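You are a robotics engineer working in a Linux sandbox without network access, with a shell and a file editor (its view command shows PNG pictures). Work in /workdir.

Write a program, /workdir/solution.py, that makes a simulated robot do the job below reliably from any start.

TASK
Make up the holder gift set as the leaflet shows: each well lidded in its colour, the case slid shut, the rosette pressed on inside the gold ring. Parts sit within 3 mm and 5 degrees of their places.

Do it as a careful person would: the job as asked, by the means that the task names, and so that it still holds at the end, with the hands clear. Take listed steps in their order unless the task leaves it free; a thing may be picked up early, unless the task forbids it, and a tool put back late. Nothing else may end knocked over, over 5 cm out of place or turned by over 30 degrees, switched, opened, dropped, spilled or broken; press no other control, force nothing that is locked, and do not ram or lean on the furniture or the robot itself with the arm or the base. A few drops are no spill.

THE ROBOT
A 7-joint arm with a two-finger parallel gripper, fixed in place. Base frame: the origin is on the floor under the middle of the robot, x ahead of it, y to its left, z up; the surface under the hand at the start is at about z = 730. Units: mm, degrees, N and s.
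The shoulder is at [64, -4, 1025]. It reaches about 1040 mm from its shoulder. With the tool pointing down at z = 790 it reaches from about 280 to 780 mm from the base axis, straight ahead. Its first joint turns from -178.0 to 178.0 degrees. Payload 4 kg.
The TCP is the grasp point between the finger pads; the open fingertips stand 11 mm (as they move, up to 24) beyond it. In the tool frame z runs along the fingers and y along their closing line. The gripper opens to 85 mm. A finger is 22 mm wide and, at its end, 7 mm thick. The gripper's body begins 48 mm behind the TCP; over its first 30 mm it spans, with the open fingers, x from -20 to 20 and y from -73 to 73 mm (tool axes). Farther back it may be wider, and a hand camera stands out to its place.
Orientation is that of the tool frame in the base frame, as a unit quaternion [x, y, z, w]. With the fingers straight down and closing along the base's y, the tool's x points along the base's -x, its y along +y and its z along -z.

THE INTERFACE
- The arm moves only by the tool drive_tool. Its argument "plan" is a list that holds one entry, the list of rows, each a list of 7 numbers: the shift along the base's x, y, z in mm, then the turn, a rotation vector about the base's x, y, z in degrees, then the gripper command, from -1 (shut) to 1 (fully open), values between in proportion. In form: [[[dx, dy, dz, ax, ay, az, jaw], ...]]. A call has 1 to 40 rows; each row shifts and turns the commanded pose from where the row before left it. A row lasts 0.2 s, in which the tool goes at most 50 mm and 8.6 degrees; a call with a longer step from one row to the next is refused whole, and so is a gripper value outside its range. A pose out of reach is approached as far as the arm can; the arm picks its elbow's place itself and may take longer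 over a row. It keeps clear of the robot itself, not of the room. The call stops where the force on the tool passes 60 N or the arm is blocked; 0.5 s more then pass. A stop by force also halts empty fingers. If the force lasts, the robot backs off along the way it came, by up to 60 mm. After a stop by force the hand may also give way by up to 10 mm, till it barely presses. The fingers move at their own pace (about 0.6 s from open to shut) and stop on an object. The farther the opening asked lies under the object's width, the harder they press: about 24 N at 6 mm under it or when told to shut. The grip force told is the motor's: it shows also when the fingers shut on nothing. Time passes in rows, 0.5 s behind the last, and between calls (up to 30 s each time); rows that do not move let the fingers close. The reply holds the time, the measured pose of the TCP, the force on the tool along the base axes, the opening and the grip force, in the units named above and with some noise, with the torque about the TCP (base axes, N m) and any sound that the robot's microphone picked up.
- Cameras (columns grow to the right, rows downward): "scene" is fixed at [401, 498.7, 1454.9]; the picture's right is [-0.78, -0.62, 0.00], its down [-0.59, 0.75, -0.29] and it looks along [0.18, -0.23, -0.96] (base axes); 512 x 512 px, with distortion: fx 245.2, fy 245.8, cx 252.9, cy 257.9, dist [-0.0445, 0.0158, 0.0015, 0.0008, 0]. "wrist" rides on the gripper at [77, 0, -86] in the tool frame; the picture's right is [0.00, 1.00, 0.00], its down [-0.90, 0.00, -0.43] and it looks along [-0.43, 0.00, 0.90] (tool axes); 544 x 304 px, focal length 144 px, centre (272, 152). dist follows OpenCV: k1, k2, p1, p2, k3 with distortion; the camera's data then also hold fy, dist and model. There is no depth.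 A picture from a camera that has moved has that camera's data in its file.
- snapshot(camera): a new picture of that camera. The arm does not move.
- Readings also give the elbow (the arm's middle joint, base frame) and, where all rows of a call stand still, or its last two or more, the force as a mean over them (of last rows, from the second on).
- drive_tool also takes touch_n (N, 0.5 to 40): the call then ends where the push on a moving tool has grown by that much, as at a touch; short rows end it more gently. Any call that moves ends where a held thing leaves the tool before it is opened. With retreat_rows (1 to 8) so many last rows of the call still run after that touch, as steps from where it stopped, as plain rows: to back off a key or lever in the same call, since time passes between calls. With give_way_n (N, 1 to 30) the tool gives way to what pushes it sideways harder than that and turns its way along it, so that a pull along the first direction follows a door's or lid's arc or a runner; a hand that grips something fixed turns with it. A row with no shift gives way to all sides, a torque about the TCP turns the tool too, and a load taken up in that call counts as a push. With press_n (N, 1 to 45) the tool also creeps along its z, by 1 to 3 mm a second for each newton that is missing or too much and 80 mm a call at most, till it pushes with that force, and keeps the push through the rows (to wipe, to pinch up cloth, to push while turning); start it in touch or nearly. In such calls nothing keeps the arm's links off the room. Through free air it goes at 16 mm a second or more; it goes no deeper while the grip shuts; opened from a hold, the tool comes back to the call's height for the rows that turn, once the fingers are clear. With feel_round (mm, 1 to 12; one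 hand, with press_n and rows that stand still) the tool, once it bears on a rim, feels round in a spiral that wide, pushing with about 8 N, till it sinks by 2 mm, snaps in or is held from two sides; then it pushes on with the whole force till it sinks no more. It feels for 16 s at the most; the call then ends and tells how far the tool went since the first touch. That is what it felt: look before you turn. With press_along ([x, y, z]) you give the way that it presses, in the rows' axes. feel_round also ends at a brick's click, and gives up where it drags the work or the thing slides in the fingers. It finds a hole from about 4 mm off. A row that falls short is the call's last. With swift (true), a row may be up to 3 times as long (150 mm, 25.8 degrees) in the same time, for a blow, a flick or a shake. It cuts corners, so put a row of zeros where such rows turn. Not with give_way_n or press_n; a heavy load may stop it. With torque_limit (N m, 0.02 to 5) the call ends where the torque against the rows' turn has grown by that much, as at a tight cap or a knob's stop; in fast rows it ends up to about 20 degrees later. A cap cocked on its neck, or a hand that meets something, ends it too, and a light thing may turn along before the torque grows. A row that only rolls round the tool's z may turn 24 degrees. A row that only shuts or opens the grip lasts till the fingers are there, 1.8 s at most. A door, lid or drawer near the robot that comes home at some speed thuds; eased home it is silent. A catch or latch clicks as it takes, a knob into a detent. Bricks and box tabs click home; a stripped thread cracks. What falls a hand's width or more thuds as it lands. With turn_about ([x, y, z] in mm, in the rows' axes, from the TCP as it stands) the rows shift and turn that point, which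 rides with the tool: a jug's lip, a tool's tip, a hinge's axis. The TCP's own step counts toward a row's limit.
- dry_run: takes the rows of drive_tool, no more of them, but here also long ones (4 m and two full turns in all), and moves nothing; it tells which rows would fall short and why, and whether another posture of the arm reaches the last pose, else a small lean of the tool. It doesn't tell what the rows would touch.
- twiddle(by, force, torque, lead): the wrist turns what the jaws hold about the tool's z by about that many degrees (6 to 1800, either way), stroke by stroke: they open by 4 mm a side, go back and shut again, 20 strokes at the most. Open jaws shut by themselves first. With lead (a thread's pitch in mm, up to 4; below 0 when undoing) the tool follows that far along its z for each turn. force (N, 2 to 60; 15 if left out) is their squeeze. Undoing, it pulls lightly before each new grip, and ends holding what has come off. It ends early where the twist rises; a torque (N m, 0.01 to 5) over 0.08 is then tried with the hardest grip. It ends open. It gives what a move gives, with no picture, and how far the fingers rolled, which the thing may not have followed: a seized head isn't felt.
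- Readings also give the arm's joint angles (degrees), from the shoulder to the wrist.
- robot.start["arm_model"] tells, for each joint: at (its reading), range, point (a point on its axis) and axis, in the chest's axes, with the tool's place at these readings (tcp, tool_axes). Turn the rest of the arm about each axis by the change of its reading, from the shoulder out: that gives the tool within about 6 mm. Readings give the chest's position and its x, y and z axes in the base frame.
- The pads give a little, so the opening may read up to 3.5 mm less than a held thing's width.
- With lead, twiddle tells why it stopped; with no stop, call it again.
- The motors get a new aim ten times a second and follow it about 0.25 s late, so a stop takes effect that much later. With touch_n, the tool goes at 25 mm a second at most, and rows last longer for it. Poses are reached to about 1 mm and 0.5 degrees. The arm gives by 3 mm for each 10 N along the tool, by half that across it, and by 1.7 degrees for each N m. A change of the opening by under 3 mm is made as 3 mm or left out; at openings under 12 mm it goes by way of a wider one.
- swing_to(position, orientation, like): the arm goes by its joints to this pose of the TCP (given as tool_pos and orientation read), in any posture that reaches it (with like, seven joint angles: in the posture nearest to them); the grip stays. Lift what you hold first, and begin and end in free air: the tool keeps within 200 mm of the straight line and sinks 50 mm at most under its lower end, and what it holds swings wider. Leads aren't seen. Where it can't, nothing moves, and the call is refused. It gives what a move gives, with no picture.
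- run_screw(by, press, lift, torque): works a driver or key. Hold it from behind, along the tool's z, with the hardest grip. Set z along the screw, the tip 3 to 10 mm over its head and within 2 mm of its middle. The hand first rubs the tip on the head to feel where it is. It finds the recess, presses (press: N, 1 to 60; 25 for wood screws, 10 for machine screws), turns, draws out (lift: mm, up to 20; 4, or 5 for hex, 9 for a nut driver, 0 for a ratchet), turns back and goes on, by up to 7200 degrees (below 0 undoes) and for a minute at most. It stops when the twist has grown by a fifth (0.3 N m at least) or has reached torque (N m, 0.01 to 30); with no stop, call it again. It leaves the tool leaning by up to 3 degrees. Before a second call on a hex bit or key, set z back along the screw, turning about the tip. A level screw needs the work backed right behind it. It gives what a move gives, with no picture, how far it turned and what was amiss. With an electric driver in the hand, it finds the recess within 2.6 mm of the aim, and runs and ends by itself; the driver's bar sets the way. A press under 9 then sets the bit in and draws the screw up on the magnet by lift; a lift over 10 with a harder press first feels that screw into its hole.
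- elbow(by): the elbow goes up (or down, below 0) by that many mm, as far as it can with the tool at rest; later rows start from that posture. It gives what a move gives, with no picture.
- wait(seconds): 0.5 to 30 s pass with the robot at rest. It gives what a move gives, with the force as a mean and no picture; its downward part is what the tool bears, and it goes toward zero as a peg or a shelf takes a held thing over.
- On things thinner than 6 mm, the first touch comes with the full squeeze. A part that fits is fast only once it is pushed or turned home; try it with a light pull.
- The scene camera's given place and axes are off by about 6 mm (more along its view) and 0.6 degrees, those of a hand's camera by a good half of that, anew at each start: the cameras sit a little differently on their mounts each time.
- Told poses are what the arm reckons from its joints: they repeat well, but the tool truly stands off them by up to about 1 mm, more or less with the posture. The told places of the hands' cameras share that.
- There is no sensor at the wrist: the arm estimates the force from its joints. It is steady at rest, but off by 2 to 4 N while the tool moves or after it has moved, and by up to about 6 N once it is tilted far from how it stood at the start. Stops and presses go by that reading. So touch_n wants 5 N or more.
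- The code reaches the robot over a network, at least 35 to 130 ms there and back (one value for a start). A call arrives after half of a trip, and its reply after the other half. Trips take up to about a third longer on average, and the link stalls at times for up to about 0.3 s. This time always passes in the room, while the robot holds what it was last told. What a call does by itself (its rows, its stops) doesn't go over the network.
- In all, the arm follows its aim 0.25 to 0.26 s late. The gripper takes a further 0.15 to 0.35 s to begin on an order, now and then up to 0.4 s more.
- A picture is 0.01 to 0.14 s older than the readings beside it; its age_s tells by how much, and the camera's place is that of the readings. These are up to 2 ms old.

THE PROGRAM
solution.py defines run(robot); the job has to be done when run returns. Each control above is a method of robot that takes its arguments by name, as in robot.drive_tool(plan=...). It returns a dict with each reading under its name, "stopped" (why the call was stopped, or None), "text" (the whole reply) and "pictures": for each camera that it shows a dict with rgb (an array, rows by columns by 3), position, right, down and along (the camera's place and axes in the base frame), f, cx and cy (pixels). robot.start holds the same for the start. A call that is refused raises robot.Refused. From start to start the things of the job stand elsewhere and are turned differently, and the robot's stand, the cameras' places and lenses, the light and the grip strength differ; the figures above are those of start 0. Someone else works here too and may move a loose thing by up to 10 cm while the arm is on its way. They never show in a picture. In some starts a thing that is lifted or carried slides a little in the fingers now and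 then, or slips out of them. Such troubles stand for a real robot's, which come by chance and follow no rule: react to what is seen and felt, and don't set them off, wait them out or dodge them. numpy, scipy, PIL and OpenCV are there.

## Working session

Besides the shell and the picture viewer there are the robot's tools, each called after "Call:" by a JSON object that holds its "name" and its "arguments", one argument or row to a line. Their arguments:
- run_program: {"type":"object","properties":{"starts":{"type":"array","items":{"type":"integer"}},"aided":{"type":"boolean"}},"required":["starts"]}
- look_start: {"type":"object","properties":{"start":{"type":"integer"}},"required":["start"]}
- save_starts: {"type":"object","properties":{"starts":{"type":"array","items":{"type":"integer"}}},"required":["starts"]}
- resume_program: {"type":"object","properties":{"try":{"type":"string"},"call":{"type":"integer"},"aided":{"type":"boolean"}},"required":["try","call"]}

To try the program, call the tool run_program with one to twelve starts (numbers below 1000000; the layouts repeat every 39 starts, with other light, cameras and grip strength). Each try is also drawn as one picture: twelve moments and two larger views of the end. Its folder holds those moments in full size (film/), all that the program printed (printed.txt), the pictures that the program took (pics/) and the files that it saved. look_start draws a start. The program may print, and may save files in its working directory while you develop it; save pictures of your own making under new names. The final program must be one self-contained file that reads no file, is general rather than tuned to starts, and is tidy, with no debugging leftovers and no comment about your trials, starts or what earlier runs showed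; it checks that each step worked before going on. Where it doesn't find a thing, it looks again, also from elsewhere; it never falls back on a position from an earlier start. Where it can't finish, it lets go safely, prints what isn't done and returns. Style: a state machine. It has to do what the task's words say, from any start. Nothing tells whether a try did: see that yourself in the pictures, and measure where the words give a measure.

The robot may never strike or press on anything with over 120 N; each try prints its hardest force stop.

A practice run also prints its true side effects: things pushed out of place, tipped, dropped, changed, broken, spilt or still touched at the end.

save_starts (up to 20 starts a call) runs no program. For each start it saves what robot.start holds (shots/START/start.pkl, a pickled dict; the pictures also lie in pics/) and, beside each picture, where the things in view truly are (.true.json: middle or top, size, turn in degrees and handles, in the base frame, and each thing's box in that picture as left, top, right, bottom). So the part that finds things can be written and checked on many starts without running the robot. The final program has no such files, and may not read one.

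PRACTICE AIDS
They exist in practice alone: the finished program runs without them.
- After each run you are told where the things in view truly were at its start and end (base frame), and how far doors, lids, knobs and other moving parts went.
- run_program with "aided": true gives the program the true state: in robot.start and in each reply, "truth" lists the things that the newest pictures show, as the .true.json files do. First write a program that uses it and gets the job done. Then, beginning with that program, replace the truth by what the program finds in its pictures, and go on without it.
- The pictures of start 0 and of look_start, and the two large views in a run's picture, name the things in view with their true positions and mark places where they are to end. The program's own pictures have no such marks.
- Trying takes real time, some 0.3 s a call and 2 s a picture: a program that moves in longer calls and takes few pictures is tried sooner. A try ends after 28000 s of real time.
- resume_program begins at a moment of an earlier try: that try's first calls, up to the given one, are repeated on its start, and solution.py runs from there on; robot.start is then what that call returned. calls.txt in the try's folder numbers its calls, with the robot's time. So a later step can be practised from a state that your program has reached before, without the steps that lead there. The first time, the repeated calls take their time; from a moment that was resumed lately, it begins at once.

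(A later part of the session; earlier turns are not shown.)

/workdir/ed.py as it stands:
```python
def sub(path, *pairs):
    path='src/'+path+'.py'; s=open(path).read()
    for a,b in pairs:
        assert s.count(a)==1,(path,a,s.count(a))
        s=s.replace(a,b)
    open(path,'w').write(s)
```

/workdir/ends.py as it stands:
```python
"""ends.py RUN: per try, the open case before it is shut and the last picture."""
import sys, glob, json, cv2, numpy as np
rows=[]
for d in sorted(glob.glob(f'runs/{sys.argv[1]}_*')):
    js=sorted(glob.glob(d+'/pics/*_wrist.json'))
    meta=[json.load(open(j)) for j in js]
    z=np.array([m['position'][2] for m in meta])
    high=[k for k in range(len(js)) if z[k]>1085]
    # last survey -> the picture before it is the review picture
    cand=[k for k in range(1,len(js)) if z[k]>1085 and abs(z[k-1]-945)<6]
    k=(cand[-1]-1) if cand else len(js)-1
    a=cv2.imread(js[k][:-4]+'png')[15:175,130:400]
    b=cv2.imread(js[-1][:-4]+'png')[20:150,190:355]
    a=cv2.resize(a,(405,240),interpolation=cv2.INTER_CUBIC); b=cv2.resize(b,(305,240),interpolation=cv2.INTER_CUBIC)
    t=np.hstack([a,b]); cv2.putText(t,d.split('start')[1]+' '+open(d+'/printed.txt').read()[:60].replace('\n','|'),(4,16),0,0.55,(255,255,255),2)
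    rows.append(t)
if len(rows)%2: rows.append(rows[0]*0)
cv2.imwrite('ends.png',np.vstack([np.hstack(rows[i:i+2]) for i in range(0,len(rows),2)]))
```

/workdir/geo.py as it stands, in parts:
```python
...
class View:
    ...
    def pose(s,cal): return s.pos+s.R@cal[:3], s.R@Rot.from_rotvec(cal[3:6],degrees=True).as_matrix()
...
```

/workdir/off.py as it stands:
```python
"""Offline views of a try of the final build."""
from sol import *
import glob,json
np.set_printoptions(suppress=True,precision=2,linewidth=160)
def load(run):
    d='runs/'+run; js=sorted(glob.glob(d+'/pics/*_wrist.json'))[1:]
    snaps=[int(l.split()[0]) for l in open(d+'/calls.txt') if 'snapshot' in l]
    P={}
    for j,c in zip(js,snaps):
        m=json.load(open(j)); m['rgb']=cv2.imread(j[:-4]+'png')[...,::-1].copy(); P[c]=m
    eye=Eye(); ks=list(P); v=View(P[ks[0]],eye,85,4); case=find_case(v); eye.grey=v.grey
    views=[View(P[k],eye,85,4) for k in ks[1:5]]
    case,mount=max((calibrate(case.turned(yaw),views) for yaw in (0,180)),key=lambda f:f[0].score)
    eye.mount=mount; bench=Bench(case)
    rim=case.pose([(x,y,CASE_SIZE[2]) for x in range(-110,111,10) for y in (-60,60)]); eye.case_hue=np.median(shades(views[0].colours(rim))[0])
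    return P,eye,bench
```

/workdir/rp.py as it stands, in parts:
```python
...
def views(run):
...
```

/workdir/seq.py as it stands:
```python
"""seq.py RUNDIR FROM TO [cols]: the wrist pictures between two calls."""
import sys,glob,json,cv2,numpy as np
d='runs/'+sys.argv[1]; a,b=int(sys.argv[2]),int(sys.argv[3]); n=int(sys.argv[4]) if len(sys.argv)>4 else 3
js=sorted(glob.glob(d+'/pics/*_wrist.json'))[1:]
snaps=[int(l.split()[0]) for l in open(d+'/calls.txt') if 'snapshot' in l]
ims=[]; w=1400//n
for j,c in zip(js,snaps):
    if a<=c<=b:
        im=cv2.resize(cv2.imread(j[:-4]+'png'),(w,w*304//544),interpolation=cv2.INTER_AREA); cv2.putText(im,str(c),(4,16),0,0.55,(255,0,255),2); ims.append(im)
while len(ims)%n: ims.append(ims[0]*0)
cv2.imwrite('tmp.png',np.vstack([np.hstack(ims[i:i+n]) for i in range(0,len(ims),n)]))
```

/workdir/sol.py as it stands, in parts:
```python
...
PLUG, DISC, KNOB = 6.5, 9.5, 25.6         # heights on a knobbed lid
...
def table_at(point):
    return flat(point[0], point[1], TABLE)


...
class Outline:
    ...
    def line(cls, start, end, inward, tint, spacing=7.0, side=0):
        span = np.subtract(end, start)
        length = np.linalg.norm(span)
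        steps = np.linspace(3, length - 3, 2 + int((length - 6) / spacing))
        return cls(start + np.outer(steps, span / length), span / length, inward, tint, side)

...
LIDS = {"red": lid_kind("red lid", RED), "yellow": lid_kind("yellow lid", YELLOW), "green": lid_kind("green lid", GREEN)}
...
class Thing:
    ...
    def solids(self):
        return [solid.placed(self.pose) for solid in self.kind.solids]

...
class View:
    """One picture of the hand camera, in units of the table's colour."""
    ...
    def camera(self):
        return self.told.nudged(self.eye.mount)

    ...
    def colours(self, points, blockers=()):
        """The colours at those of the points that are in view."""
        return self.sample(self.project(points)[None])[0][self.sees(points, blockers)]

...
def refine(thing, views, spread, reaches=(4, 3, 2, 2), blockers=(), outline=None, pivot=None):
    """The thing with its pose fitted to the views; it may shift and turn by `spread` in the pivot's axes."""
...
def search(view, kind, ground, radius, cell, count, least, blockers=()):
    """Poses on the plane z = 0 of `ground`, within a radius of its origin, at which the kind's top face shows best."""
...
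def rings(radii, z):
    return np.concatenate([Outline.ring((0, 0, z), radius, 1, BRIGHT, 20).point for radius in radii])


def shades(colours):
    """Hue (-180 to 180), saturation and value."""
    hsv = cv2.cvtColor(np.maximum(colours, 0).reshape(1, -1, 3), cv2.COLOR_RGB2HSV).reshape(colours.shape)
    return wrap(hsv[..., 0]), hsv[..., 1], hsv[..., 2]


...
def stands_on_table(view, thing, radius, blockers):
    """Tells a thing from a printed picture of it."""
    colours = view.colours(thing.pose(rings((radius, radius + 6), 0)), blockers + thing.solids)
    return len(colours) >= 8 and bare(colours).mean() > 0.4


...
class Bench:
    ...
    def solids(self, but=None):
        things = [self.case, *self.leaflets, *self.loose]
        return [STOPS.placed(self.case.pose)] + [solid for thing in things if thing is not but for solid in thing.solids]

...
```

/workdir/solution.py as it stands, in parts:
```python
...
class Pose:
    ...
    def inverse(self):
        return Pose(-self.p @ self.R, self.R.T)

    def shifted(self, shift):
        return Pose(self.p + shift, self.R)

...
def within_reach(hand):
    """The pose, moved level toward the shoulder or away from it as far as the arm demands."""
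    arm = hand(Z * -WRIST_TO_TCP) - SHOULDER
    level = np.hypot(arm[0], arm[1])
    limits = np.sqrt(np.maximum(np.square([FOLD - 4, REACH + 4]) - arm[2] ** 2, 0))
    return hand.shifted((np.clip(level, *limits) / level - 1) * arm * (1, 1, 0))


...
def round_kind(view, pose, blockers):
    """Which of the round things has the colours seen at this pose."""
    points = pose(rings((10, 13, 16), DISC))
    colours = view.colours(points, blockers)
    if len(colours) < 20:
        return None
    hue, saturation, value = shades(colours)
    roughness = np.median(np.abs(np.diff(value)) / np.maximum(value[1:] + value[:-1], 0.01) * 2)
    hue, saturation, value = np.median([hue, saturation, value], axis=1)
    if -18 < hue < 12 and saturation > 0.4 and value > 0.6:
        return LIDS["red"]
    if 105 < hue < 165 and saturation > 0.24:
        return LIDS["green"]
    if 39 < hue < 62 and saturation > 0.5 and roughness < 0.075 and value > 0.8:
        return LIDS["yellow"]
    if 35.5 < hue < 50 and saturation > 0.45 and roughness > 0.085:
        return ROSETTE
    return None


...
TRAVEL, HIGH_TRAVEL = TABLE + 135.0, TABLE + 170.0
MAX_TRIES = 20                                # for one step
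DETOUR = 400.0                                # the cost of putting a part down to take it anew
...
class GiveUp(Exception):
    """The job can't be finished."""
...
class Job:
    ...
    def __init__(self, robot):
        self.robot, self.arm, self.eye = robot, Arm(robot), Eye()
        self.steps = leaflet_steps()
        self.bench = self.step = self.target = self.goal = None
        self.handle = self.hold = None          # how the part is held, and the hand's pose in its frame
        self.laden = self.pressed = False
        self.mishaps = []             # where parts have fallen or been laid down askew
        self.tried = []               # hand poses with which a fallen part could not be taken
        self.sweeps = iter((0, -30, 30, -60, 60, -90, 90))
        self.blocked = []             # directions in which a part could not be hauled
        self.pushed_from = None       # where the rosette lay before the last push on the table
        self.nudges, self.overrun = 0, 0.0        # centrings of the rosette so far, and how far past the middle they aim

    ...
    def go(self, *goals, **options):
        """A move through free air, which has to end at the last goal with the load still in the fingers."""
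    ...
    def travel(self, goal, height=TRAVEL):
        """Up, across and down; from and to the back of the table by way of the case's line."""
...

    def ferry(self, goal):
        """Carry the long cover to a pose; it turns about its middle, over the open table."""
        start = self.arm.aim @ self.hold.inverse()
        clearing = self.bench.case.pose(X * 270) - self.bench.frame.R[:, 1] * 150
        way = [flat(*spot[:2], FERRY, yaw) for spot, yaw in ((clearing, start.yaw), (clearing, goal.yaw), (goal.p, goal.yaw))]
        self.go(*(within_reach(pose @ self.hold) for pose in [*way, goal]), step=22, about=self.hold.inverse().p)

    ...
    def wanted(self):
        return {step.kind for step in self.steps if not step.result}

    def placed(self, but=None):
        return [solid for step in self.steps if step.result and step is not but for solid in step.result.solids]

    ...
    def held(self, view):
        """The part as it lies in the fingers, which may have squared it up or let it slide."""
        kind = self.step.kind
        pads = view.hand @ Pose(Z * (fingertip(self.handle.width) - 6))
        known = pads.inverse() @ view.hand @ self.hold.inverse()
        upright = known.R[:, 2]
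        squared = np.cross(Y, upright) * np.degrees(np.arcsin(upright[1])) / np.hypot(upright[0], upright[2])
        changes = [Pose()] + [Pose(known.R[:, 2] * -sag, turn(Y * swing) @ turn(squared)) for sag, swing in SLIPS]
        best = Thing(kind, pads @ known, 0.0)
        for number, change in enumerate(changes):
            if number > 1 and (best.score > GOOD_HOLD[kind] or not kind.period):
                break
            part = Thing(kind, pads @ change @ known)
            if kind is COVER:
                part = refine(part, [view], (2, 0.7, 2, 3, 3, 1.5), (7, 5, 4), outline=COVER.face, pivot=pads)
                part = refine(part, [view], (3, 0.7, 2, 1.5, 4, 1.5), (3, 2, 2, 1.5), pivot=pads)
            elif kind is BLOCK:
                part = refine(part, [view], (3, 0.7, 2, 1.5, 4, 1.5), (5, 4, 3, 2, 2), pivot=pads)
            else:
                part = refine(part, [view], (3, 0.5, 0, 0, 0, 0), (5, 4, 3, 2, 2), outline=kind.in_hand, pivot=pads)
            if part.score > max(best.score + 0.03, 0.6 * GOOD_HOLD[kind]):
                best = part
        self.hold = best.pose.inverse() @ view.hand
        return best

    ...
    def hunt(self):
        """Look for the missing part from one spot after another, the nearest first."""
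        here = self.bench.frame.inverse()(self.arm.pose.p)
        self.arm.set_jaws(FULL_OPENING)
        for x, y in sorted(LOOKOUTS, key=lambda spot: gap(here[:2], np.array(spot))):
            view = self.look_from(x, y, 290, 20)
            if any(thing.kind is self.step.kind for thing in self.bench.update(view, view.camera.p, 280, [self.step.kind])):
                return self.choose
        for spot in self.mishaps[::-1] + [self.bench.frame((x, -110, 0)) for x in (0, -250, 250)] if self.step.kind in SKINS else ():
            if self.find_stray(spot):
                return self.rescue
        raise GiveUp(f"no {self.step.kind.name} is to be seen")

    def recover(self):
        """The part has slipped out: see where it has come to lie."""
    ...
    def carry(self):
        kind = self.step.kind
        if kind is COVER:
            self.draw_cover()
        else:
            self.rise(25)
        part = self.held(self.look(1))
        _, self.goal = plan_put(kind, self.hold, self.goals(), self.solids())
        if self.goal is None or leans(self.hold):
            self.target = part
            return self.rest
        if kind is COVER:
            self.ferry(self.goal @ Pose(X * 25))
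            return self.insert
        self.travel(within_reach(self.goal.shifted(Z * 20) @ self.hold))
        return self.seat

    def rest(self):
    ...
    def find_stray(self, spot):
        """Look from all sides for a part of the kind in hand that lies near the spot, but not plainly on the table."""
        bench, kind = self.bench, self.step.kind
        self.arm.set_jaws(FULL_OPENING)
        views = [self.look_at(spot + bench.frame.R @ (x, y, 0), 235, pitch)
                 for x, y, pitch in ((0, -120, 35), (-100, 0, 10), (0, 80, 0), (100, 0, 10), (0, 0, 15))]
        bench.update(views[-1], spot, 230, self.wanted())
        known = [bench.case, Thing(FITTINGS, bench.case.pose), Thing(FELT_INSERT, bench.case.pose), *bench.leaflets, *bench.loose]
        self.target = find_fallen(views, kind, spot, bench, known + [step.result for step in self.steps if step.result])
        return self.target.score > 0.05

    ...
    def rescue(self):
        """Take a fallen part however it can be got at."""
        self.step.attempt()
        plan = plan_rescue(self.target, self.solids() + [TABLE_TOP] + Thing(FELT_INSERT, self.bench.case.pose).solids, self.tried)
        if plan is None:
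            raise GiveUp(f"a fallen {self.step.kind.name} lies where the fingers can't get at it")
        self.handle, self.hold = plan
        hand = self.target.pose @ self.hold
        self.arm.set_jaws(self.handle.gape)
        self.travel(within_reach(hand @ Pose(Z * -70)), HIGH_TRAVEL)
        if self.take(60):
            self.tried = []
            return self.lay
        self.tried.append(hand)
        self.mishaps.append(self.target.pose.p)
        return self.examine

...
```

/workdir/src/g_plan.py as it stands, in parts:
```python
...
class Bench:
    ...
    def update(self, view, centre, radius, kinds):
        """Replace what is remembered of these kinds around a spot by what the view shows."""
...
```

```bash
cd /workdir && sed -n 1,192p src/e_sight.py
```

```text
# ---------------------------------------------------------------- sight

class Eye:
    """What has been learnt about the hand camera: how it sits on its mount, the table's colour and the case's hue."""

    def __init__(self):
        self.mount = np.zeros(6)
        self.grey = self.case_hue = None


class View:
    """One picture of the hand camera, in units of the table's colour."""

    def __init__(self, picture, eye, opening, margin=4):
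        axes = np.array([picture["right"], picture["down"], picture["along"]], float).T
        self.told = Pose(picture["position"], Rotation.from_matrix(axes).as_matrix())
        self.hand = self.told @ CAMERA.inverse()
        self.eye, self.f = eye, picture["f"]
        self.centre = np.array([picture["cx"], picture["cy"]]) - 0.5
        self.clear = np.zeros(picture["rgb"].shape[:2], np.uint8)
        self.clear[3:-30, 3:-3] = 1
        for link in fingers(opening) + HAND_BODY[:1]:
            self.block_out(link.placed(self.hand), margin)
        rgb = picture["rgb"].astype(np.float32)
        self.grey = self.table_colour(rgb) if eye.grey is None else eye.grey
        self.image = rgb / self.grey

    @property
    def camera(self):
        return self.told.nudged(self.eye.mount)

    def table_colour(self, rgb):
        """The commonest plain colour on the upper half of the picture."""
        pixels = rgb[:len(rgb) // 2:3, ::3].reshape(-1, 3)
        colour = np.median(pixels, axis=0)
        for spread in (0.3, 0.2, 0.12):
            near = np.abs(pixels / np.maximum(colour, 1) - 1).max(1) < spread
            colour = np.median(pixels[near], axis=0) if near.any() else colour
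        return np.maximum(colour, 1)

    def pixels(self, local):
        """Where points given in the camera's frame show."""
        return self.f * local[..., :2] / np.maximum(local[..., 2:], 1.0) + self.centre

    def project(self, points):
        return self.pixels(self.camera.inverse()(points))

    def block_out(self, solid, margin):
        corners = self.camera.inverse()(solid.lattice(10))
        corners = corners[corners[:, 2] > 15]
        if len(corners):
            hull = cv2.convexHull(self.pixels(corners).round().astype(np.int32))
            cv2.fillConvexPoly(self.clear, hull, 0)
            cv2.polylines(self.clear, [hull], True, 0, 2 * margin)

    def shows(self, pixels):
        size = np.array(self.clear.shape[::-1]) - 1
        columns, rows = np.moveaxis(np.clip(pixels.round(), 0, size).astype(int), -1, 0)
        return self.clear[rows, columns] > 0

    def sample(self, pixels):
        pixels = np.clip(pixels, -9, 9999).astype(np.float32)
        return cv2.remap(self.image, pixels[..., 0], pixels[..., 1], cv2.INTER_CUBIC, borderMode=cv2.BORDER_REPLICATE)

    def sees(self, points, blockers=()):
        seen = self.shows(self.project(points))
        for solid in blockers:
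            seen &= ~solid.hides(points, self.camera.p)
        return seen

    def colours(self, points, blockers=()):
        """The colours at those of the points that are in view."""
        return self.sample(self.project(points)[None])[0][self.sees(points, blockers)]

    def plan(self, frame, radius, cell, blockers=()):
        """The picture laid onto the plane z = 0 of a frame (rows along y), and where it holds."""
        steps = np.arange(-int(radius / cell), int(radius / cell) + 1) * cell
        points = frame(np.stack([*np.meshgrid(steps, steps), np.zeros((len(steps),) * 2)], -1))
        return self.sample(self.project(points)), self.sees(points.reshape(-1, 3), blockers).reshape(points.shape[:2]), steps

    def edges(self, outline, local, solids, reach):
        """Look for the outline's edges, within `reach` pixels of where the pose `local` (camera frame) puts them.

        Gives the points' numbers, the pixels found, the directions across, and how many points were in view.
        """
        eye = local.inverse().p
        points = local(outline.point)
        pixels = self.pixels(points)
        along, inward = (self.pixels(points + 0.2 * way @ local.R.T) - pixels for way in (outline.along, outline.inward))
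        along /= np.linalg.norm(along, axis=1, keepdims=True) + 1e-9
        across = along[:, ::-1] * (-1, 1)
        width = (inward * across).sum(1)
        across *= np.sign(width)[:, None]
        seen = (points[:, 2] > 20) & self.shows(pixels) & (np.abs(width) > 0.03)
        seen &= outline.side * ((eye - outline.point) * outline.inward).sum(1) >= 0
        for solid in solids:
            seen &= ~solid.hides(outline.point, eye)

        steps = np.arange(-reach - 1.5, reach + 1.6, 0.5)
        line = pixels[:, None] + steps[:, None] * across[:, None]
        profile = sum(self.sample(line + k * along[:, None]) for k in (-1, 0, 1)) / 3
        profile = (profile * outline.tint[:, None]).sum(2)
        slope = (profile[:, 4:] + profile[:, 3:-1] - profile[:, 1:-3] - profile[:, :-4]) / 3
        before, peak, after, steps = slope[:, :-2], slope[:, 1:-1], slope[:, 2:], steps[3:-3]
        merit = np.where((peak >= before) & (peak > after) & (peak > 0.04), peak * np.exp(-0.8 * (steps / reach) ** 2), 0)
        numbers = np.flatnonzero(seen & (merit.max(1) > 0))
        best = numbers, merit[numbers].argmax(1)
        offset = steps[best[1]] + 0.25 * (before[best] - after[best]) / (before[best] + after[best] - 2 * peak[best])
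        return numbers, pixels[numbers] + offset[:, None] * across[numbers], across[numbers], int(seen.sum())


def fit_edges(views, outline, solids, place, spread, reaches):
    """Find x such that the outline, at place(x, k) in the camera frame of view k, lies on the pictures' edges.

    `spread` tells how far each entry of x may be from zero.  Also gives the share of edge points that agree.
    """
    spread = np.array(spread, float)
    free = np.flatnonzero(spread)
    x = np.zeros(len(spread))

    def misses(x):
        return np.concatenate([((view.pixels(place(x, k)(outline.point[numbers])) - pixels) * across).sum(1)
                               for k, (view, (numbers, pixels, across, _)) in enumerate(zip(views, found))])

    for reach in reaches:
        found = [view.edges(outline, place(x, k), solids, reach) for k, view in enumerate(views)]
        miss = misses(x)
        if len(miss) < 10:
            return x, 0.0
        slopes = np.array([misses(x + 0.01 * np.eye(len(x))[k]) - miss for k in free]).T / 0.01
        prior, step = 0.5 / spread[free] ** 2, np.zeros(len(free))
        for tolerance in (0.6 * reach, 0.3 * reach, 0.2 * reach, 0.2 * reach):
            weighted = slopes.T / (1 + ((miss + slopes @ step) / tolerance) ** 2)
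            step = -np.linalg.solve(weighted @ slopes + np.diag(prior), weighted @ miss + prior * x[free])
        x[free] += step
    in_view = sum(count for *_, count in found)
    return x, float((np.abs(misses(x)) < 0.8).sum() / max(in_view, 0.25 * len(outline.point)))


def refine(thing, views, spread, reaches=(4, 3, 2, 2), blockers=(), outline=None, pivot=None):
    """The thing with its pose fitted to the views; it may shift and turn by `spread` in the pivot's axes."""
    pivot = pivot or thing.pose
    rest = pivot.inverse() @ thing.pose
    cameras = [view.camera.inverse() for view in views]
    solids = thing.kind.solids + [solid.placed(thing.pose.inverse()) for solid in blockers]
    x, score = fit_edges(views, outline or thing.kind.outline, solids,
                         lambda x, k: cameras[k] @ pivot.nudged(x) @ rest, spread, reaches)
    return Thing(thing.kind, pivot.nudged(x) @ rest, score)


def calibrate(case, views):
    """Fit the camera's mount and the case together, to views from different sides."""
    def place(x, k):
        sway = np.r_[x[12 + 3 * k:15 + 3 * k], 0, 0, 0]
        return views[k].told.nudged(x[6:12] + sway).inverse() @ case.pose.nudged(x[:6])

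    spread = [15, 15, 0, 0, 0, 3] + [3.0] * 3 + [0.4] * 3 + [0.4] * 3 * len(views)
    x, score = fit_edges(views, CASE.outline, CASE.solids, place, spread, (9, 7, 5, 4, 3, 2, 2, 2))
    return Thing(CASE, case.pose.nudged(x[:6]), score), x[6:12]


def search(view, kind, ground, radius, cell, count, least, blockers=()):
    """Poses on the plane z = 0 of `ground`, within a radius of its origin, at which the kind's top face shows best."""
    face = kind.face
    top = np.median(face.point[:, 2])
    frame = ground @ Pose(Z * (kind.rest + top))
    size = int(np.linalg.norm(face.point[:, :2], axis=1).max() / cell) + 2
    image, clear, steps = view.plan(frame, radius + size * cell, cell, blockers)
    tints, groups = np.unique(face.tint, axis=0, return_inverse=True)
    slopes = []
    for tint in tints:
        measure = cv2.GaussianBlur(image @ tint.astype(np.float32), (0, 0), 0.9)
        slope = np.array(np.gradient(measure))[::-1]
        slopes.append(slope * clear / np.maximum(np.linalg.norm(slope, axis=0), 0.04))

    yaws = np.arange(0, kind.period or 1, max(4.0, 100.0 / size))
    scores = np.zeros((len(yaws), *clear.shape), np.float32)
    for score, yaw in zip(scores, yaws):
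        turned = face.placed(flat(0, 0, 0, yaw))
        columns, rows = (turned.point[:, :2] / cell).round().astype(int).T + size
        for group, axis in itertools.product(range(len(tints)), range(2)):
            kernel = np.zeros((2 * size + 1,) * 2, np.float32)
            np.add.at(kernel, (rows, columns), turned.inward[:, axis] * (groups.ravel() == group) / len(rows))
            score += cv2.filter2D(slopes[group][axis], -1, kernel, borderType=cv2.BORDER_CONSTANT)

    best = scores.max(0) * (np.hypot(*np.meshgrid(steps, steps)) <= radius)
    rows, columns = np.nonzero((best > least) & (best == cv2.dilate(best, np.ones((7, 7)))))
    order = np.argsort(-best[rows, columns])[:count]
    return [Thing(kind, frame @ flat(steps[c], steps[r], -top, yaws[scores[:, r, c].argmax()]), best[r, c])
            for r, c in zip(rows[order], columns[order])]
```

```bash
cd /workdir && nproc && ls runs/128_start10047 runs/128_start10047/pics | head -30 && ls runs | awk -F_ '{print $1}' | sort | uniq -c | tail -30 | tr '\n' ' '
```

```text
2
runs/128_start10047:
calls.txt
film
film.png
pics
printed.txt
solution.py

runs/128_start10047/pics:
000_scene.json
000_scene.png
000_wrist.json
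000_wrist.png
004_wrist.json
004_wrist.png
006_wrist.json
006_wrist.png
009_wrist.json
009_wrist.png
012_wrist.json
012_wrist.png
014_wrist.json
014_wrist.png
017_wrist.json
017_wrist.png
019_wrist.json
019_wrist.png
022_wrist.json
022_wrist.png
025_wrist.json
      1 099       1 100       1 101       1 102       6 103      12 104      12 105       2 106       1 107       1 108       1 109       1 110       1 111       1 112       1 113       1 114      12 115      12 116       1 117       1 118       1 119       1 120       1 121      12 122      12 123       1 124       1 125       1 126       1 127      12 128 
```

```bash
cd /workdir && cat > t33.py <<'E'
from off import *
import sys,os,pickle
from multiprocessing import Pool
def one(run):
    cv2.setNumThreads(1)
    out=[]
    try: P,eye,bench=load(run)
    except Exception as e: return out
    kind=LIDS['yellow']
    for c in list(P)[5:60]:
        v=View(P[c],eye,85,4); g=table_at(v.camera.p)
        for guess in search(v,kind,g,260,2.0,12,0.55,bench.bulk):
            lid=refine(guess,[v],(5,5,0,0,0,0),(3,2,2),bench.bulk,kind.face)
            col=v.colours(lid.pose(rings((10,13,16),DISC)),bench.bulk+lid.solids[:1])
            if len(col)<20 or lid.score<0.55 or not stands_on_table(v,lid,32,bench.bulk): continue
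            h,s,val=shades(col); rough=np.median(np.abs(np.diff(val))/np.maximum(val[1:]+val[:-1],0.01)*2)
            out.append((run,c,*lid.pose.p[:2],lid.score,*np.median([h,s,val],axis=1),rough,eye.case_hue,v.camera.p[2]))
    return out
if __name__=='__main__':
    runs=[r for r in sorted(os.listdir('runs')) if r[:3] in ('115','116','122','123','128')]
    with Pool(2) as p: res=sum(p.map(one,runs,1),[])
    pickle.dump(res,open('hues.pkl','wb')); print(len(res))
E
OMP_NUM_THREADS=1 OPENBLAS_NUM_THREADS=1 timeout 570 python3 t33.py; python3 -c "import matplotlib; print(matplotlib.__version__)"
```

```text
4094Traceback (most recent call last):
  File "<string>", line 1, in <module>
    import matplotlib; print(matplotlib.__version__)
    ^^^^^^^^^^^^^^^^^
ModuleNotFoundError: No module named 'matplotlib'
```

```bash
cd /workdir && cat > t34.py <<'E'
import pickle,numpy as np,cv2
R=pickle.load(open('hues.pkl','rb'))
A=np.array([r[2:] for r in R]); x,y,sc,h,s,v,ro,ch,z=A.T
m=(h>15)&(h<90)
print(m.sum())
def plot(xs,ys,xr,yr,col):
    im=np.full((420,520,3),255,np.uint8)
    for t in np.linspace(*xr,11):
        px=int(30+(t-xr[0])/(xr[1]-xr[0])*480); cv2.line(im,(px,0),(px,400),(220,220,220)); cv2.putText(im,f'{t:.3g}',(px-10,415),0,0.35,(0,0,0))
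    for t in np.linspace(*yr,11):
        py=int(400-(t-yr[0])/(yr[1]-yr[0])*390); cv2.line(im,(30,py),(520,py),(220,220,220)); cv2.putText(im,f'{t:.2g}',(0,py+3),0,0.35,(0,0,0))
    for a,b,c in zip(xs,ys,col):
        cv2.circle(im,(int(30+(a-xr[0])/(xr[1]-xr[0])*480),int(400-(b-yr[0])/(yr[1]-yr[0])*390)),1,c,-1)
    return im
col=[(0,0,255) if q>0.075 else (255,0,0) for q in ro[m]]
cv2.imwrite('tmp.png',np.vstack([np.hstack([plot(h[m],ro[m],(20,70),(0,0.3),col),plot(h[m],s[m],(20,70),(0,1),col)]),np.hstack([plot(h[m],v[m],(20,70),(0,2),col),plot(h[m],sc[m],(20,70),(0.5,1),col)])]))
for r in R:
    if 15<r[5]<41.5 and r[8]<0.075: print(r[0],r[1],np.round(r[2:],2).tolist())
E
python3 t34.py | head -60
```

```text
1841
115_start9009 13 [776.34, 156.29, 0.57, 31.48, 0.51, 1.17, 0.04, 24.67, 1098.52]
115_start9009 13 [780.29, 77.29, 0.7, 31.48, 0.5, 1.16, 0.03, 24.67, 1098.52]
115_start9009 71 [774.62, 152.61, 0.63, 31.2, 0.51, 1.25, 0.02, 24.67, 943.18]
115_start9009 199 [780.82, 77.74, 0.62, 31.24, 0.49, 1.2, 0.04, 24.67, 1099.62]
115_start9009 199 [776.5, 156.4, 0.65, 31.32, 0.52, 1.2, 0.02, 24.67, 1099.62]
115_start9011 13 [426.52, 233.01, 1.0, 41.42, 0.71, 1.46, 0.02, 24.03, 1102.59]
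115_start9011 15 [425.86, 232.36, 1.0, 40.82, 0.64, 1.56, 0.01, 24.03, 1103.09]
115_start9011 33 [365.1, 442.5, 1.0, 41.02, 0.69, 1.2, 0.02, 24.03, 946.99]
115_start9011 92 [364.84, 442.52, 1.0, 41.1, 0.68, 1.31, 0.02, 24.03, 946.39]
115_start9011 96 [426.03, 232.08, 1.0, 40.95, 0.73, 1.09, 0.04, 24.03, 926.28]
115_start9011 134 [365.12, 441.8, 1.0, 40.95, 0.73, 1.21, 0.03, 24.03, 926.1]
115_start9011 195 [725.7, -112.75, 0.63, 30.17, 0.49, 1.26, 0.03, 24.03, 1103.11]
115_start9012 15 [513.12, 204.87, 0.8, 40.65, 0.66, 1.55, 0.01, 23.29, 1100.52]
115_start9012 85 [512.5, 204.43, 1.0, 40.76, 0.68, 1.51, 0.01, 23.29, 932.7]
115_start9012 90 [512.42, 204.47, 1.0, 41.09, 0.69, 1.57, 0.01, 23.29, 888.6]
115_start9012 104 [512.26, 205.19, 1.0, 41.36, 0.73, 1.36, 0.02, 23.29, 932.3]
115_start9012 114 [529.38, 260.79, 1.0, 40.87, 0.7, 1.4, 0.02, 23.29, 991.29]
115_start9012 116 [528.99, 260.95, 1.0, 41.32, 0.73, 1.36, 0.01, 23.29, 932.28]
115_start9014 13 [487.04, 172.37, 1.0, 40.69, 0.65, 1.38, 0.03, 23.42, 1099.0]
115_start9014 13 [822.12, -61.77, 0.66, 30.07, 0.49, 1.14, 0.05, 23.42, 1099.0]
115_start9014 13 [793.23, 11.9, 0.58, 30.03, 0.51, 1.13, 0.02, 23.42, 1099.0]
115_start9014 15 [487.0, 170.5, 1.0, 41.37, 0.66, 1.42, 0.02, 23.42, 1099.2]
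115_start9014 17 [319.26, 476.17, 0.92, 32.51, 0.42, 1.19, 0.05, 23.42, 1099.7]
115_start9014 17 [307.2, 521.06, 0.8, 32.65, 0.43, 1.2, 0.05, 23.42, 1099.7]
115_start9014 17 [393.58, 408.38, 0.75, 32.55, 0.45, 1.11, 0.04, 23.42, 1099.7]
115_start9014 17 [326.14, 468.35, 0.57, 33.72, 0.41, 1.23, 0.06, 23.42, 1099.7]
115_start9014 69 [487.08, 169.6, 1.0, 40.95, 0.72, 1.56, 0.02, 23.42, 944.57]
115_start9014 88 [487.52, 168.32, 0.67, 41.5, 0.73, 1.42, 0.03, 23.42, 943.58]
115_start9014 97 [487.92, 170.08, 1.0, 41.33, 0.72, 1.42, 0.02, 23.42, 879.58]
115_start9014 130 [487.02, 169.9, 1.0, 40.67, 0.73, 1.16, 0.04, 23.42, 924.47]
115_start9014 191 [822.62, -61.66, 0.66, 29.67, 0.49, 1.16, 0.06, 23.42, 1099.91]
115_start9016 15 [589.02, 92.54, 1.0, 40.74, 0.63, 1.47, 0.01, 23.35, 1099.02]
115_start9016 71 [755.7, 110.02, 1.0, 41.37, 0.66, 1.49, 0.02, 23.35, 943.91]
115_start9016 92 [588.55, 93.87, 1.0, 41.07, 0.73, 1.29, 0.02, 23.35, 923.3]
115_start9016 128 [756.56, 109.24, 1.0, 41.42, 0.67, 1.39, 0.02, 23.35, 943.3]
115_start9016 130 [755.38, 110.76, 1.0, 41.28, 0.72, 1.42, 0.02, 23.35, 929.26]
115_start9017 13 [532.68, 272.2, 1.0, 38.56, 0.65, 1.37, 0.03, 21.96, 1091.13]
115_start9017 13 [653.21, -28.33, 0.56, 27.6, 0.5, 1.17, 0.03, 21.96, 1091.13]
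115_start9017 15 [421.39, 318.43, 1.0, 39.58, 0.69, 1.58, 0.02, 21.96, 1092.94]
115_start9017 15 [533.71, 272.25, 1.0, 39.11, 0.68, 1.48, 0.03, 21.96, 1092.94]
115_start9017 17 [422.8, 317.79, 1.0, 40.11, 0.66, 1.72, 0.02, 21.96, 1091.74]
115_start9017 33 [421.7, 317.12, 1.0, 40.42, 0.75, 1.52, 0.02, 21.96, 938.19]
115_start9017 55 [422.28, 317.17, 1.0, 38.53, 0.67, 1.56, 0.02, 21.96, 922.69]
115_start9017 55 [534.63, 271.02, 0.9, 38.93, 0.66, 1.54, 0.03, 21.96, 922.69]
115_start9017 60 [422.33, 317.37, 0.95, 38.66, 0.65, 1.53, 0.04, 21.96, 878.08]
115_start9017 60 [535.01, 271.18, 0.93, 39.65, 0.66, 1.58, 0.02, 21.96, 878.08]
115_start9017 71 [420.43, 317.62, 0.9, 40.93, 0.74, 1.67, 0.02, 21.96, 937.59]
115_start9017 73 [420.8, 318.27, 1.0, 39.44, 0.68, 1.65, 0.01, 21.96, 917.1]
115_start9017 73 [533.68, 271.96, 1.0, 39.41, 0.71, 1.45, 0.03, 21.96, 917.1]
115_start9017 78 [533.8, 271.98, 1.0, 39.7, 0.73, 1.39, 0.03, 21.96, 872.87]
115_start9017 78 [420.82, 318.36, 0.91, 39.45, 0.68, 1.57, 0.01, 21.96, 872.87]
115_start9017 88 [421.74, 317.11, 1.0, 40.47, 0.74, 1.58, 0.01, 21.96, 937.59]
115_start9017 92 [534.43, 271.3, 1.0, 38.62, 0.65, 1.41, 0.02, 21.96, 917.09]
115_start9017 92 [421.88, 317.51, 1.0, 40.43, 0.76, 1.4, 0.02, 21.96, 917.09]
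115_start9017 97 [534.78, 270.92, 0.91, 38.51, 0.64, 1.42, 0.02, 21.96, 873.18]
115_start9017 111 [532.87, 272.34, 1.0, 39.71, 0.71, 1.36, 0.03, 21.96, 917.29]
115_start9017 116 [533.19, 272.39, 0.93, 40.58, 0.74, 1.55, 0.03, 21.96, 871.99]
115_start9017 130 [533.64, 271.54, 1.0, 39.16, 0.73, 1.22, 0.04, 21.96, 917.09]
115_start9018 15 [474.32, 165.61, 1.0, 41.31, 0.66, 1.63, 0.01, 23.25, 1099.57]
```

View /workdir/tmp.png

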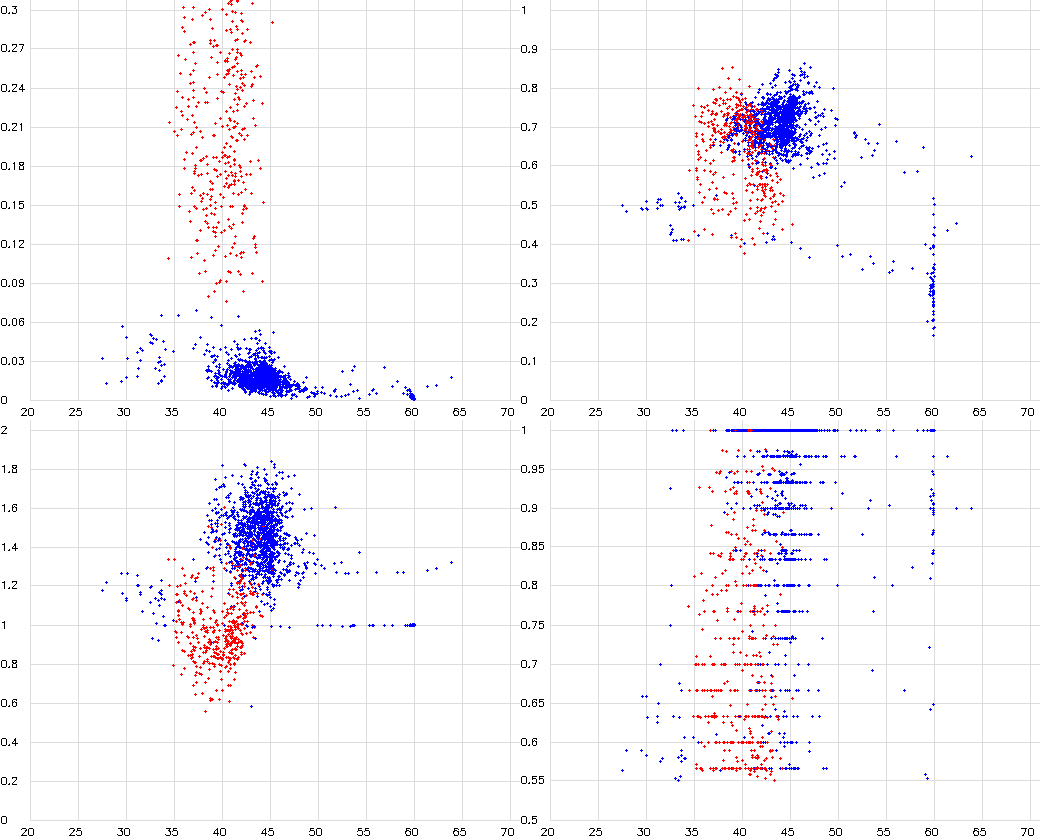

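```bash
cd /workdir && cat > t34.py <<'E'
import pickle,numpy as np,cv2
R=pickle.load(open('hues.pkl','rb'))
A=np.array([r[2:] for r in R]); x,y,sc,h,s,v,ro,ch,z=A.T
run=np.array([r[0] for r in R])
ok=run!='128_start10055'
print('case hue',np.percentile(ch[ok],[0,5,50,95,100]).round(1), ch[~ok][:1])
P=lambda n,m:print(n,m.sum(),'h',np.percentile(h[m],[0,1,50,99,100]).round(1),'dh',np.percentile((h-ch)[m],[0,1,50,99,100]).round(1),'s',np.percentile(s[m],[0,1,50,99,100]).round(2),'v',np.percentile(v[m],[0,1,50,100]).round(2))
P('lid',ok&(h>36)&(h<70)&(s>0.54)&(ro<0.06)&(v>0.8))
P('wood',ok&(h>15)&(h<40)&(s<0.54)&(ro<0.075))
P('ros',ok&(h>25)&(h<60)&(ro>0.075))
P('red',ok&(h>-30)&(h<15)&(s>0.3)&(v>0.5))
P('green',ok&(h>90)&(h<175)&(s>0.15))
for r in R:
    if 25<r[5]<70 and (0.055<r[8]<0.095 or r[8]<0.075 and 0.52<r[6]<0.6) and r[0]!='128_start10055': print(r[0],r[1],np.round(r[2:],2).tolist())
E
python3 t34.py | head -70
```

```text
case hue [20.6 22.  26.  27.5 27.7] [55.33055878]
lid 1286 h [37.  38.7 44.2 50.8 63.9] dh [16.  16.6 18.3 24.3 39.9] s [0.55 0.6  0.71 0.83 0.86] v [0.93 1.13 1.46 1.84]
wood 37 h [27.6 27.7 33.1 38.3 38.9] dh [ 5.6  5.8  7.1 12.6 13. ] s [0.41 0.41 0.49 0.53 0.53] v [0.91 0.91 1.14 1.26]
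ros 430 h [34.5 35.2 40.4 44.  45.2] dh [11.2 12.4 14.6 17.4 19.2] s [0.38 0.41 0.67 0.8  0.85] v [0.56 0.62 0.98 1.6 ]
red 1242 h [-5.6 -4.7 -2.4 -0.8  0.1] dh [-30.4 -29.9 -28.  -25.2 -24.6] s [0.46 0.53 0.64 0.73 0.76] v [0.83 0.94 1.23 1.59]
green 990 h [126.  128.7 133.  136.6 136.9] dh [101.  102.5 107.1 115.1 116.3] s [0.27 0.32 0.45 0.56 0.58] v [0.65 0.72 0.92 1.2 ]
115_start9013 109 [374.25, 243.43, 0.57, 43.07, 0.6, 0.58, 0.05, 27.2, 938.88]
115_start9014 17 [326.14, 468.35, 0.57, 33.72, 0.41, 1.23, 0.06, 23.42, 1099.7]
115_start9014 191 [822.62, -61.66, 0.66, 29.67, 0.49, 1.16, 0.06, 23.42, 1099.91]
115_start9015 29 [293.51, 373.49, 0.82, 42.2, 0.68, 1.03, 0.08, 26.47, 984.14]
115_start9016 19 [589.12, 91.93, 0.83, 43.11, 0.6, 1.48, 0.01, 23.35, 929.8]
115_start9016 24 [588.98, 91.29, 0.83, 43.48, 0.59, 1.51, 0.01, 23.35, 884.6]
115_start9016 99 [755.63, 109.18, 0.9, 45.38, 0.59, 1.58, 0.0, 23.35, 906.2]
115_start9043 17 [584.22, 527.08, 1.0, 40.51, 0.71, 0.83, 0.08, 26.71, 1106.7]
116_start9020 112 [545.92, 185.05, 0.68, 41.72, 0.68, 1.41, 0.06, 24.59, 947.08]
116_start9023 17 [281.25, 412.25, 0.85, 44.24, 0.44, 1.16, 0.09, 27.26, 1097.89]
116_start9027 56 [341.97, 579.89, 0.94, 39.18, 0.66, 0.86, 0.08, 24.43, 1103.3]
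116_start9027 62 [350.34, 345.72, 0.57, 42.18, 0.59, 1.36, 0.02, 24.43, 934.56]
116_start9032 119 [527.96, 131.98, 1.0, 58.25, 0.59, 1.27, 0.01, 24.04, 925.97]
116_start9044 17 [531.67, 535.24, 0.95, 40.44, 0.71, 0.89, 0.09, 26.14, 1099.33]
116_start9044 36 [532.41, 535.69, 0.7, 39.78, 0.74, 0.97, 0.09, 26.14, 965.73]
116_start9045 57 [418.28, 313.07, 0.57, 38.9, 0.42, 0.91, 0.06, 27.06, 943.94]
116_start9045 57 [399.94, 301.91, 0.57, 39.42, 0.42, 1.03, 0.09, 27.06, 943.94]
122_start10023 77 [773.3, 154.37, 0.58, 33.36, 0.53, 0.92, 0.01, 26.64, 945.86]
122_start10024 13 [643.03, 130.08, 1.0, 47.25, 0.6, 1.34, 0.01, 27.72, 1095.59]
122_start10027 15 [189.84, 335.29, 0.6, 35.51, 0.42, 1.12, 0.07, 24.5, 1091.67]
122_start10031 61 [532.81, 269.55, 0.83, 40.83, 0.6, 1.49, 0.01, 23.29, 922.49]
122_start10032 15 [474.39, 165.93, 0.63, 48.07, 0.57, 1.21, 0.01, 26.26, 1099.19]
122_start10032 37 [474.92, 164.03, 0.97, 50.39, 0.55, 1.31, 0.01, 26.26, 931.42]
122_start10032 42 [475.0, 163.38, 0.97, 50.64, 0.56, 1.29, 0.0, 26.26, 886.32]
122_start10033 17 [348.18, 367.8, 0.8, 38.56, 0.48, 1.5, 0.08, 23.23, 1103.56]
122_start10041 64 [351.52, 342.63, 0.97, 42.6, 0.58, 1.41, 0.01, 24.32, 971.2]
122_start10041 72 [351.75, 343.58, 1.0, 43.02, 0.59, 1.41, 0.01, 24.32, 970.98]
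122_start10041 92 [350.27, 346.54, 0.57, 41.31, 0.55, 1.29, 0.03, 24.32, 936.12]
123_start10035 13 [409.02, 268.82, 1.0, 47.4, 0.57, 1.32, 0.01, 27.49, 1091.4]
123_start10036 118 [387.47, 447.46, 1.0, 39.93, 0.78, 1.32, 0.06, 20.6, 918.09]
123_start10042 75 [556.55, 544.83, 0.61, 37.3, 0.52, 1.14, 0.07, 24.33, 1019.06]
123_start10043 37 [134.89, 311.67, 0.97, 42.57, 0.57, 1.66, 0.02, 25.36, 929.39]
123_start10043 195 [330.33, 575.23, 1.0, 39.88, 0.73, 0.86, 0.09, 25.36, 1099.7]
128_start10058 13 [542.4, 120.65, 1.0, 48.64, 0.58, 1.31, 0.01, 27.47, 1102.17]
```

```bash
cd /workdir && cp -r src src_v9 && python3 - <<'E'
from ed import sub
sub('f_find',("""    if 39 < hue < 62 and saturation > 0.5 and roughness < 0.075 and value > 0.8:
        return LIDS["yellow"]
    if 35.5 < hue < 50 and saturation > 0.45 and roughness > 0.085:
""","""    yellowness = hue - min(view.eye.case_hue, 25)        # the case's wood tells the camera's colour cast
    if 14 < yellowness < 40 and saturation > 0.5 and roughness < 0.075 and value > 0.8:
        return LIDS["yellow"]
    if 10.5 < yellowness < 26 and saturation > 0.45 and roughness > 0.085:
"""))
sub('h_job',("""        self.tried = []               # hand poses with which a fallen part could not be taken
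""","""        self.tried = []               # hand poses with which a fallen part could not be taken
        self.dead_ends = 0            # how often there was no way to take what seemed to be a fallen part
"""),
("""    def ferry(self, goal):
""","""    def leave_edge(self):
        \"\"\"Take the load inward from the table's front edge before it is lifted high.\"\"\"
        frame, clear = self.bench.frame, self.arm.aim.shifted(Z * 15)
        inward = INLAND - frame.inverse()(clear.p)[1]
        if inward > 10:
            self.go(within_reach(clear), within_reach(clear.shifted(frame.R @ (0, inward, 40))))

    def ferry(self, goal):
"""),
("""MAX_TRIES = 20 ""","""INLAND = -135.0                               # a line of the bench that is clear of both the case and the table's edge
MAX_TRIES = 20 """),
("""        self.travel(within_reach(self.goal.shifted(Z * 20) @ self.hold))
        return self.seat
""","""        self.leave_edge()
        self.travel(within_reach(self.goal.shifted(Z * 20) @ self.hold))
        return self.seat
"""),
("""    def placed(self, but=None):
""","""    def missing(self):
        \"\"\"Whether fewer parts of the kind in hand are known to stand ready than are still needed.\"\"\"
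        kind = self.step.kind
        return sum(thing.kind is kind for thing in self.bench.loose) < sum(step.kind is kind and not step.result for step in self.steps)

    def placed(self, but=None):
"""),
("""        kind = self.step.kind
        ready = sum(thing.kind is kind for thing in self.bench.loose)
        needed = sum(step.kind is kind and not step.result for step in self.steps)
        return self.rescue if ready < needed and self.find_stray(self.mishaps[-1]) else self.choose
""","""        return self.rescue if self.missing() and self.find_stray(self.mishaps[-1]) else self.choose
"""),
("""        bench.update(views[-1], spot, 230, self.wanted())
        known =""","""        bench.update(views[-1], spot, 230, self.wanted())
        if not self.missing():
            return False
        known ="""),
("""            if self.find_stray(spot):
                return self.rescue
""","""            if self.find_stray(spot):
                return self.rescue
            if not self.missing():
                return self.choose
"""),
("""        if plan is None:
            raise GiveUp(f"a fallen {self.step.kind.name} lies where the fingers can't get at it")
""","""        if plan is None:
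            self.dead_ends += 1
            if self.dead_ends > 3:
                raise GiveUp(f"a {self.step.kind.name} is missing, or has fallen where the fingers can't get at it")
            return self.choose
"""))
E
python3 build.py && awk 'length>140' solution.py | wc -l; sed -n '/^class Bench/,/^def /p' src/g_plan.py
```

```text
0
class Bench:
    """What is known of the table.  Its frame lies under the case, with y away from the robot."""

    CELL, SPAN = 5.0, 600.0

    def __init__(self, case):
        self.case = case
        self.frame = case.pose if abs(wrap(case.pose.yaw + 90 - bearing(case.pose.p))) < 90 else case.turned(180).pose
        self.loose, self.leaflets = [], []
        self.edge = self.clearance = None
        self.ever_bare = False

    @property
    def bulk(self):
        return [CASE_BULK.placed(self.case.pose)]

    @property
    def sill(self):
        """The outer edge of the case's open end, on which a fallen cover may lean."""
        return self.case.pose @ Pose((CASE_SIZE[0], 0, SILL))

    def solids(self, but=None):
        things = [self.case, *self.leaflets, *self.loose]
        return [STOPS.placed(self.case.pose)] + [solid for thing in things if thing is not but for solid in thing.solids]

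    def chart(self, views):
        """Note the leaflets, the front edge and the bare table that the views show."""
        free = False
        for view in views:
            self.leaflets = distinct(self.leaflets + find_leaflets(view, self.frame, self.bulk), 300)
            image, clear, steps = view.plan(self.frame, self.SPAN, self.CELL, self.bulk)
            free = free | clear & bare(image)
        edge = np.median([self.frame.inverse()(find_edge(view, self.frame).p)[1] for view in views])
        self.edge = self.frame @ Pose(Y * edge)
        free = cv2.medianBlur(free.astype(np.uint8), 3)
        self.ever_bare |= free > 0
        free[steps < edge + 10] = 1
        self.clearance = self.CELL * cv2.distanceTransform(free, cv2.DIST_L2, 3)

    def lookup(self, chart, points):
        cells = ((self.frame.inverse()(points)[..., :2] + self.SPAN) / self.CELL).round().astype(int)
        columns, rows = np.clip(cells, 0, len(chart) - 1).T
        return chart[rows, columns]

    def room(self, points):
        """How far it is from the points to anything that stands on the table; nothing for points off the table."""
        return self.lookup(self.clearance, points) * (self.edge.inverse()(points)[..., 1] > 10)

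    def update(self, view, centre, radius, kinds):
        """Replace what is remembered of these kinds around a spot by what the view shows."""
        found = [thing for finder in dict.fromkeys(FINDERS[kind] for kind in kinds)
                 for thing in finder(view, table_at(centre), radius, self.bulk)]
        covers = [thing for thing in found if thing.kind is COVER]
        if COVER in kinds and not (covers and covers[0].pose.tilt < 8):
            planes = [old.pose @ Pose(Z * -COVER.rest) for old in self.loose if old.kind is COVER]
            planes += [self.sill @ Pose(R=turn(Y * slope)) @ Pose((90, 0, -6)) for slope in (0, 8, 16, 23)]
            covers += [cover for plane in planes if gap(plane.p, centre) < radius + 120
                       for cover in find_covers(view, plane, 70, self.bulk)]
            found = [thing for thing in found if thing.kind is not COVER] + distinct(covers, np.inf)
        found = distinct([thing for thing in found if abs(self.frame.inverse()(thing.pose.p)[0]) < self.SPAN - 40], 28)

        def outdated(old):
            if any(gap(old.pose.p, new.pose.p) < 28 or old.kind is new.kind is COVER for new in found):
                return True
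            in_view = view.sees(old.pose(old.kind.face.point), self.bulk).mean() > 0.9
            return old.kind in kinds and gap(old.pose.p, centre) < radius - 10 and in_view

        self.loose = [thing for thing in self.loose if not outdated(thing)] + found
        return found

    def forget(self, thing):
        self.loose = [other for other in self.loose if other is not thing]
```

```bash
cd /workdir && cat > t35.py <<'E'
import glob,cv2,numpy as np,os
seen={}
for d in sorted(glob.glob('runs/*_start*')):
    n=d.split('start')[1]
    if n in seen or not n.isdigit(): continue
    f=sorted(glob.glob(d+'/pics/*_wrist.png'))
    if len(f)<3: continue
    im=cv2.imread(f[1]); seen[n]=np.median(im[:150].reshape(-1,3),axis=0)
a=sorted(seen.items(),key=lambda kv:-kv[1].max())
print(len(a)); print([(k,v.astype(int).tolist()) for k,v in a[:14]]); print([(k,v.astype(int).tolist()) for k,v in a[-5:]])
E
python3 t35.py; python3 seq.py runs/128_start10055 0 20 2 >/dev/null
```

```text
190
[('10055', [254, 255, 255]), ('9032', [136, 162, 200]), ('10058', [198, 196, 190]), ('102', [179, 195, 195]), ('6007', [181, 191, 178]), ('3004', [187, 190, 189]), ('9043', [183, 187, 184]), ('8063', [170, 184, 176]), ('8067', [170, 182, 182]), ('10035', [174, 178, 182]), ('10032', [159, 177, 178]), ('3007', [168, 176, 177]), ('6016', [158, 171, 177]), ('8047', [157, 174, 167])]
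[('10023', [118, 122, 122]), ('1', [111, 117, 117]), ('7', [98, 109, 113]), ('26', [96, 105, 109]), ('8', [72, 81, 79])]Traceback (most recent call last):
  File "/workdir/seq.py", line 5, in <module>
    snaps=[int(l.split()[0]) for l in open(d+'/calls.txt') if 'snapshot' in l]
                                      ~~~~^^^^^^^^^^^^^^^^
FileNotFoundError: [Errno 2] No such file or directory: 'runs/runs/128_start10055/calls.txt'
```

View /workdir/tmp.png

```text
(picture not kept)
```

```bash
cd /workdir && python3 seq.py 128_start10055 0 20 2 >/dev/null; python3 ends.py 128 >/dev/null; ls -la tmp.png ends.png
```

```text
-rw-r--r-- 1 agent agent 2952845 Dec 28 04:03 ends.png
-rw-r--r-- 1 agent agent 2687746 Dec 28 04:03 tmp.png
```

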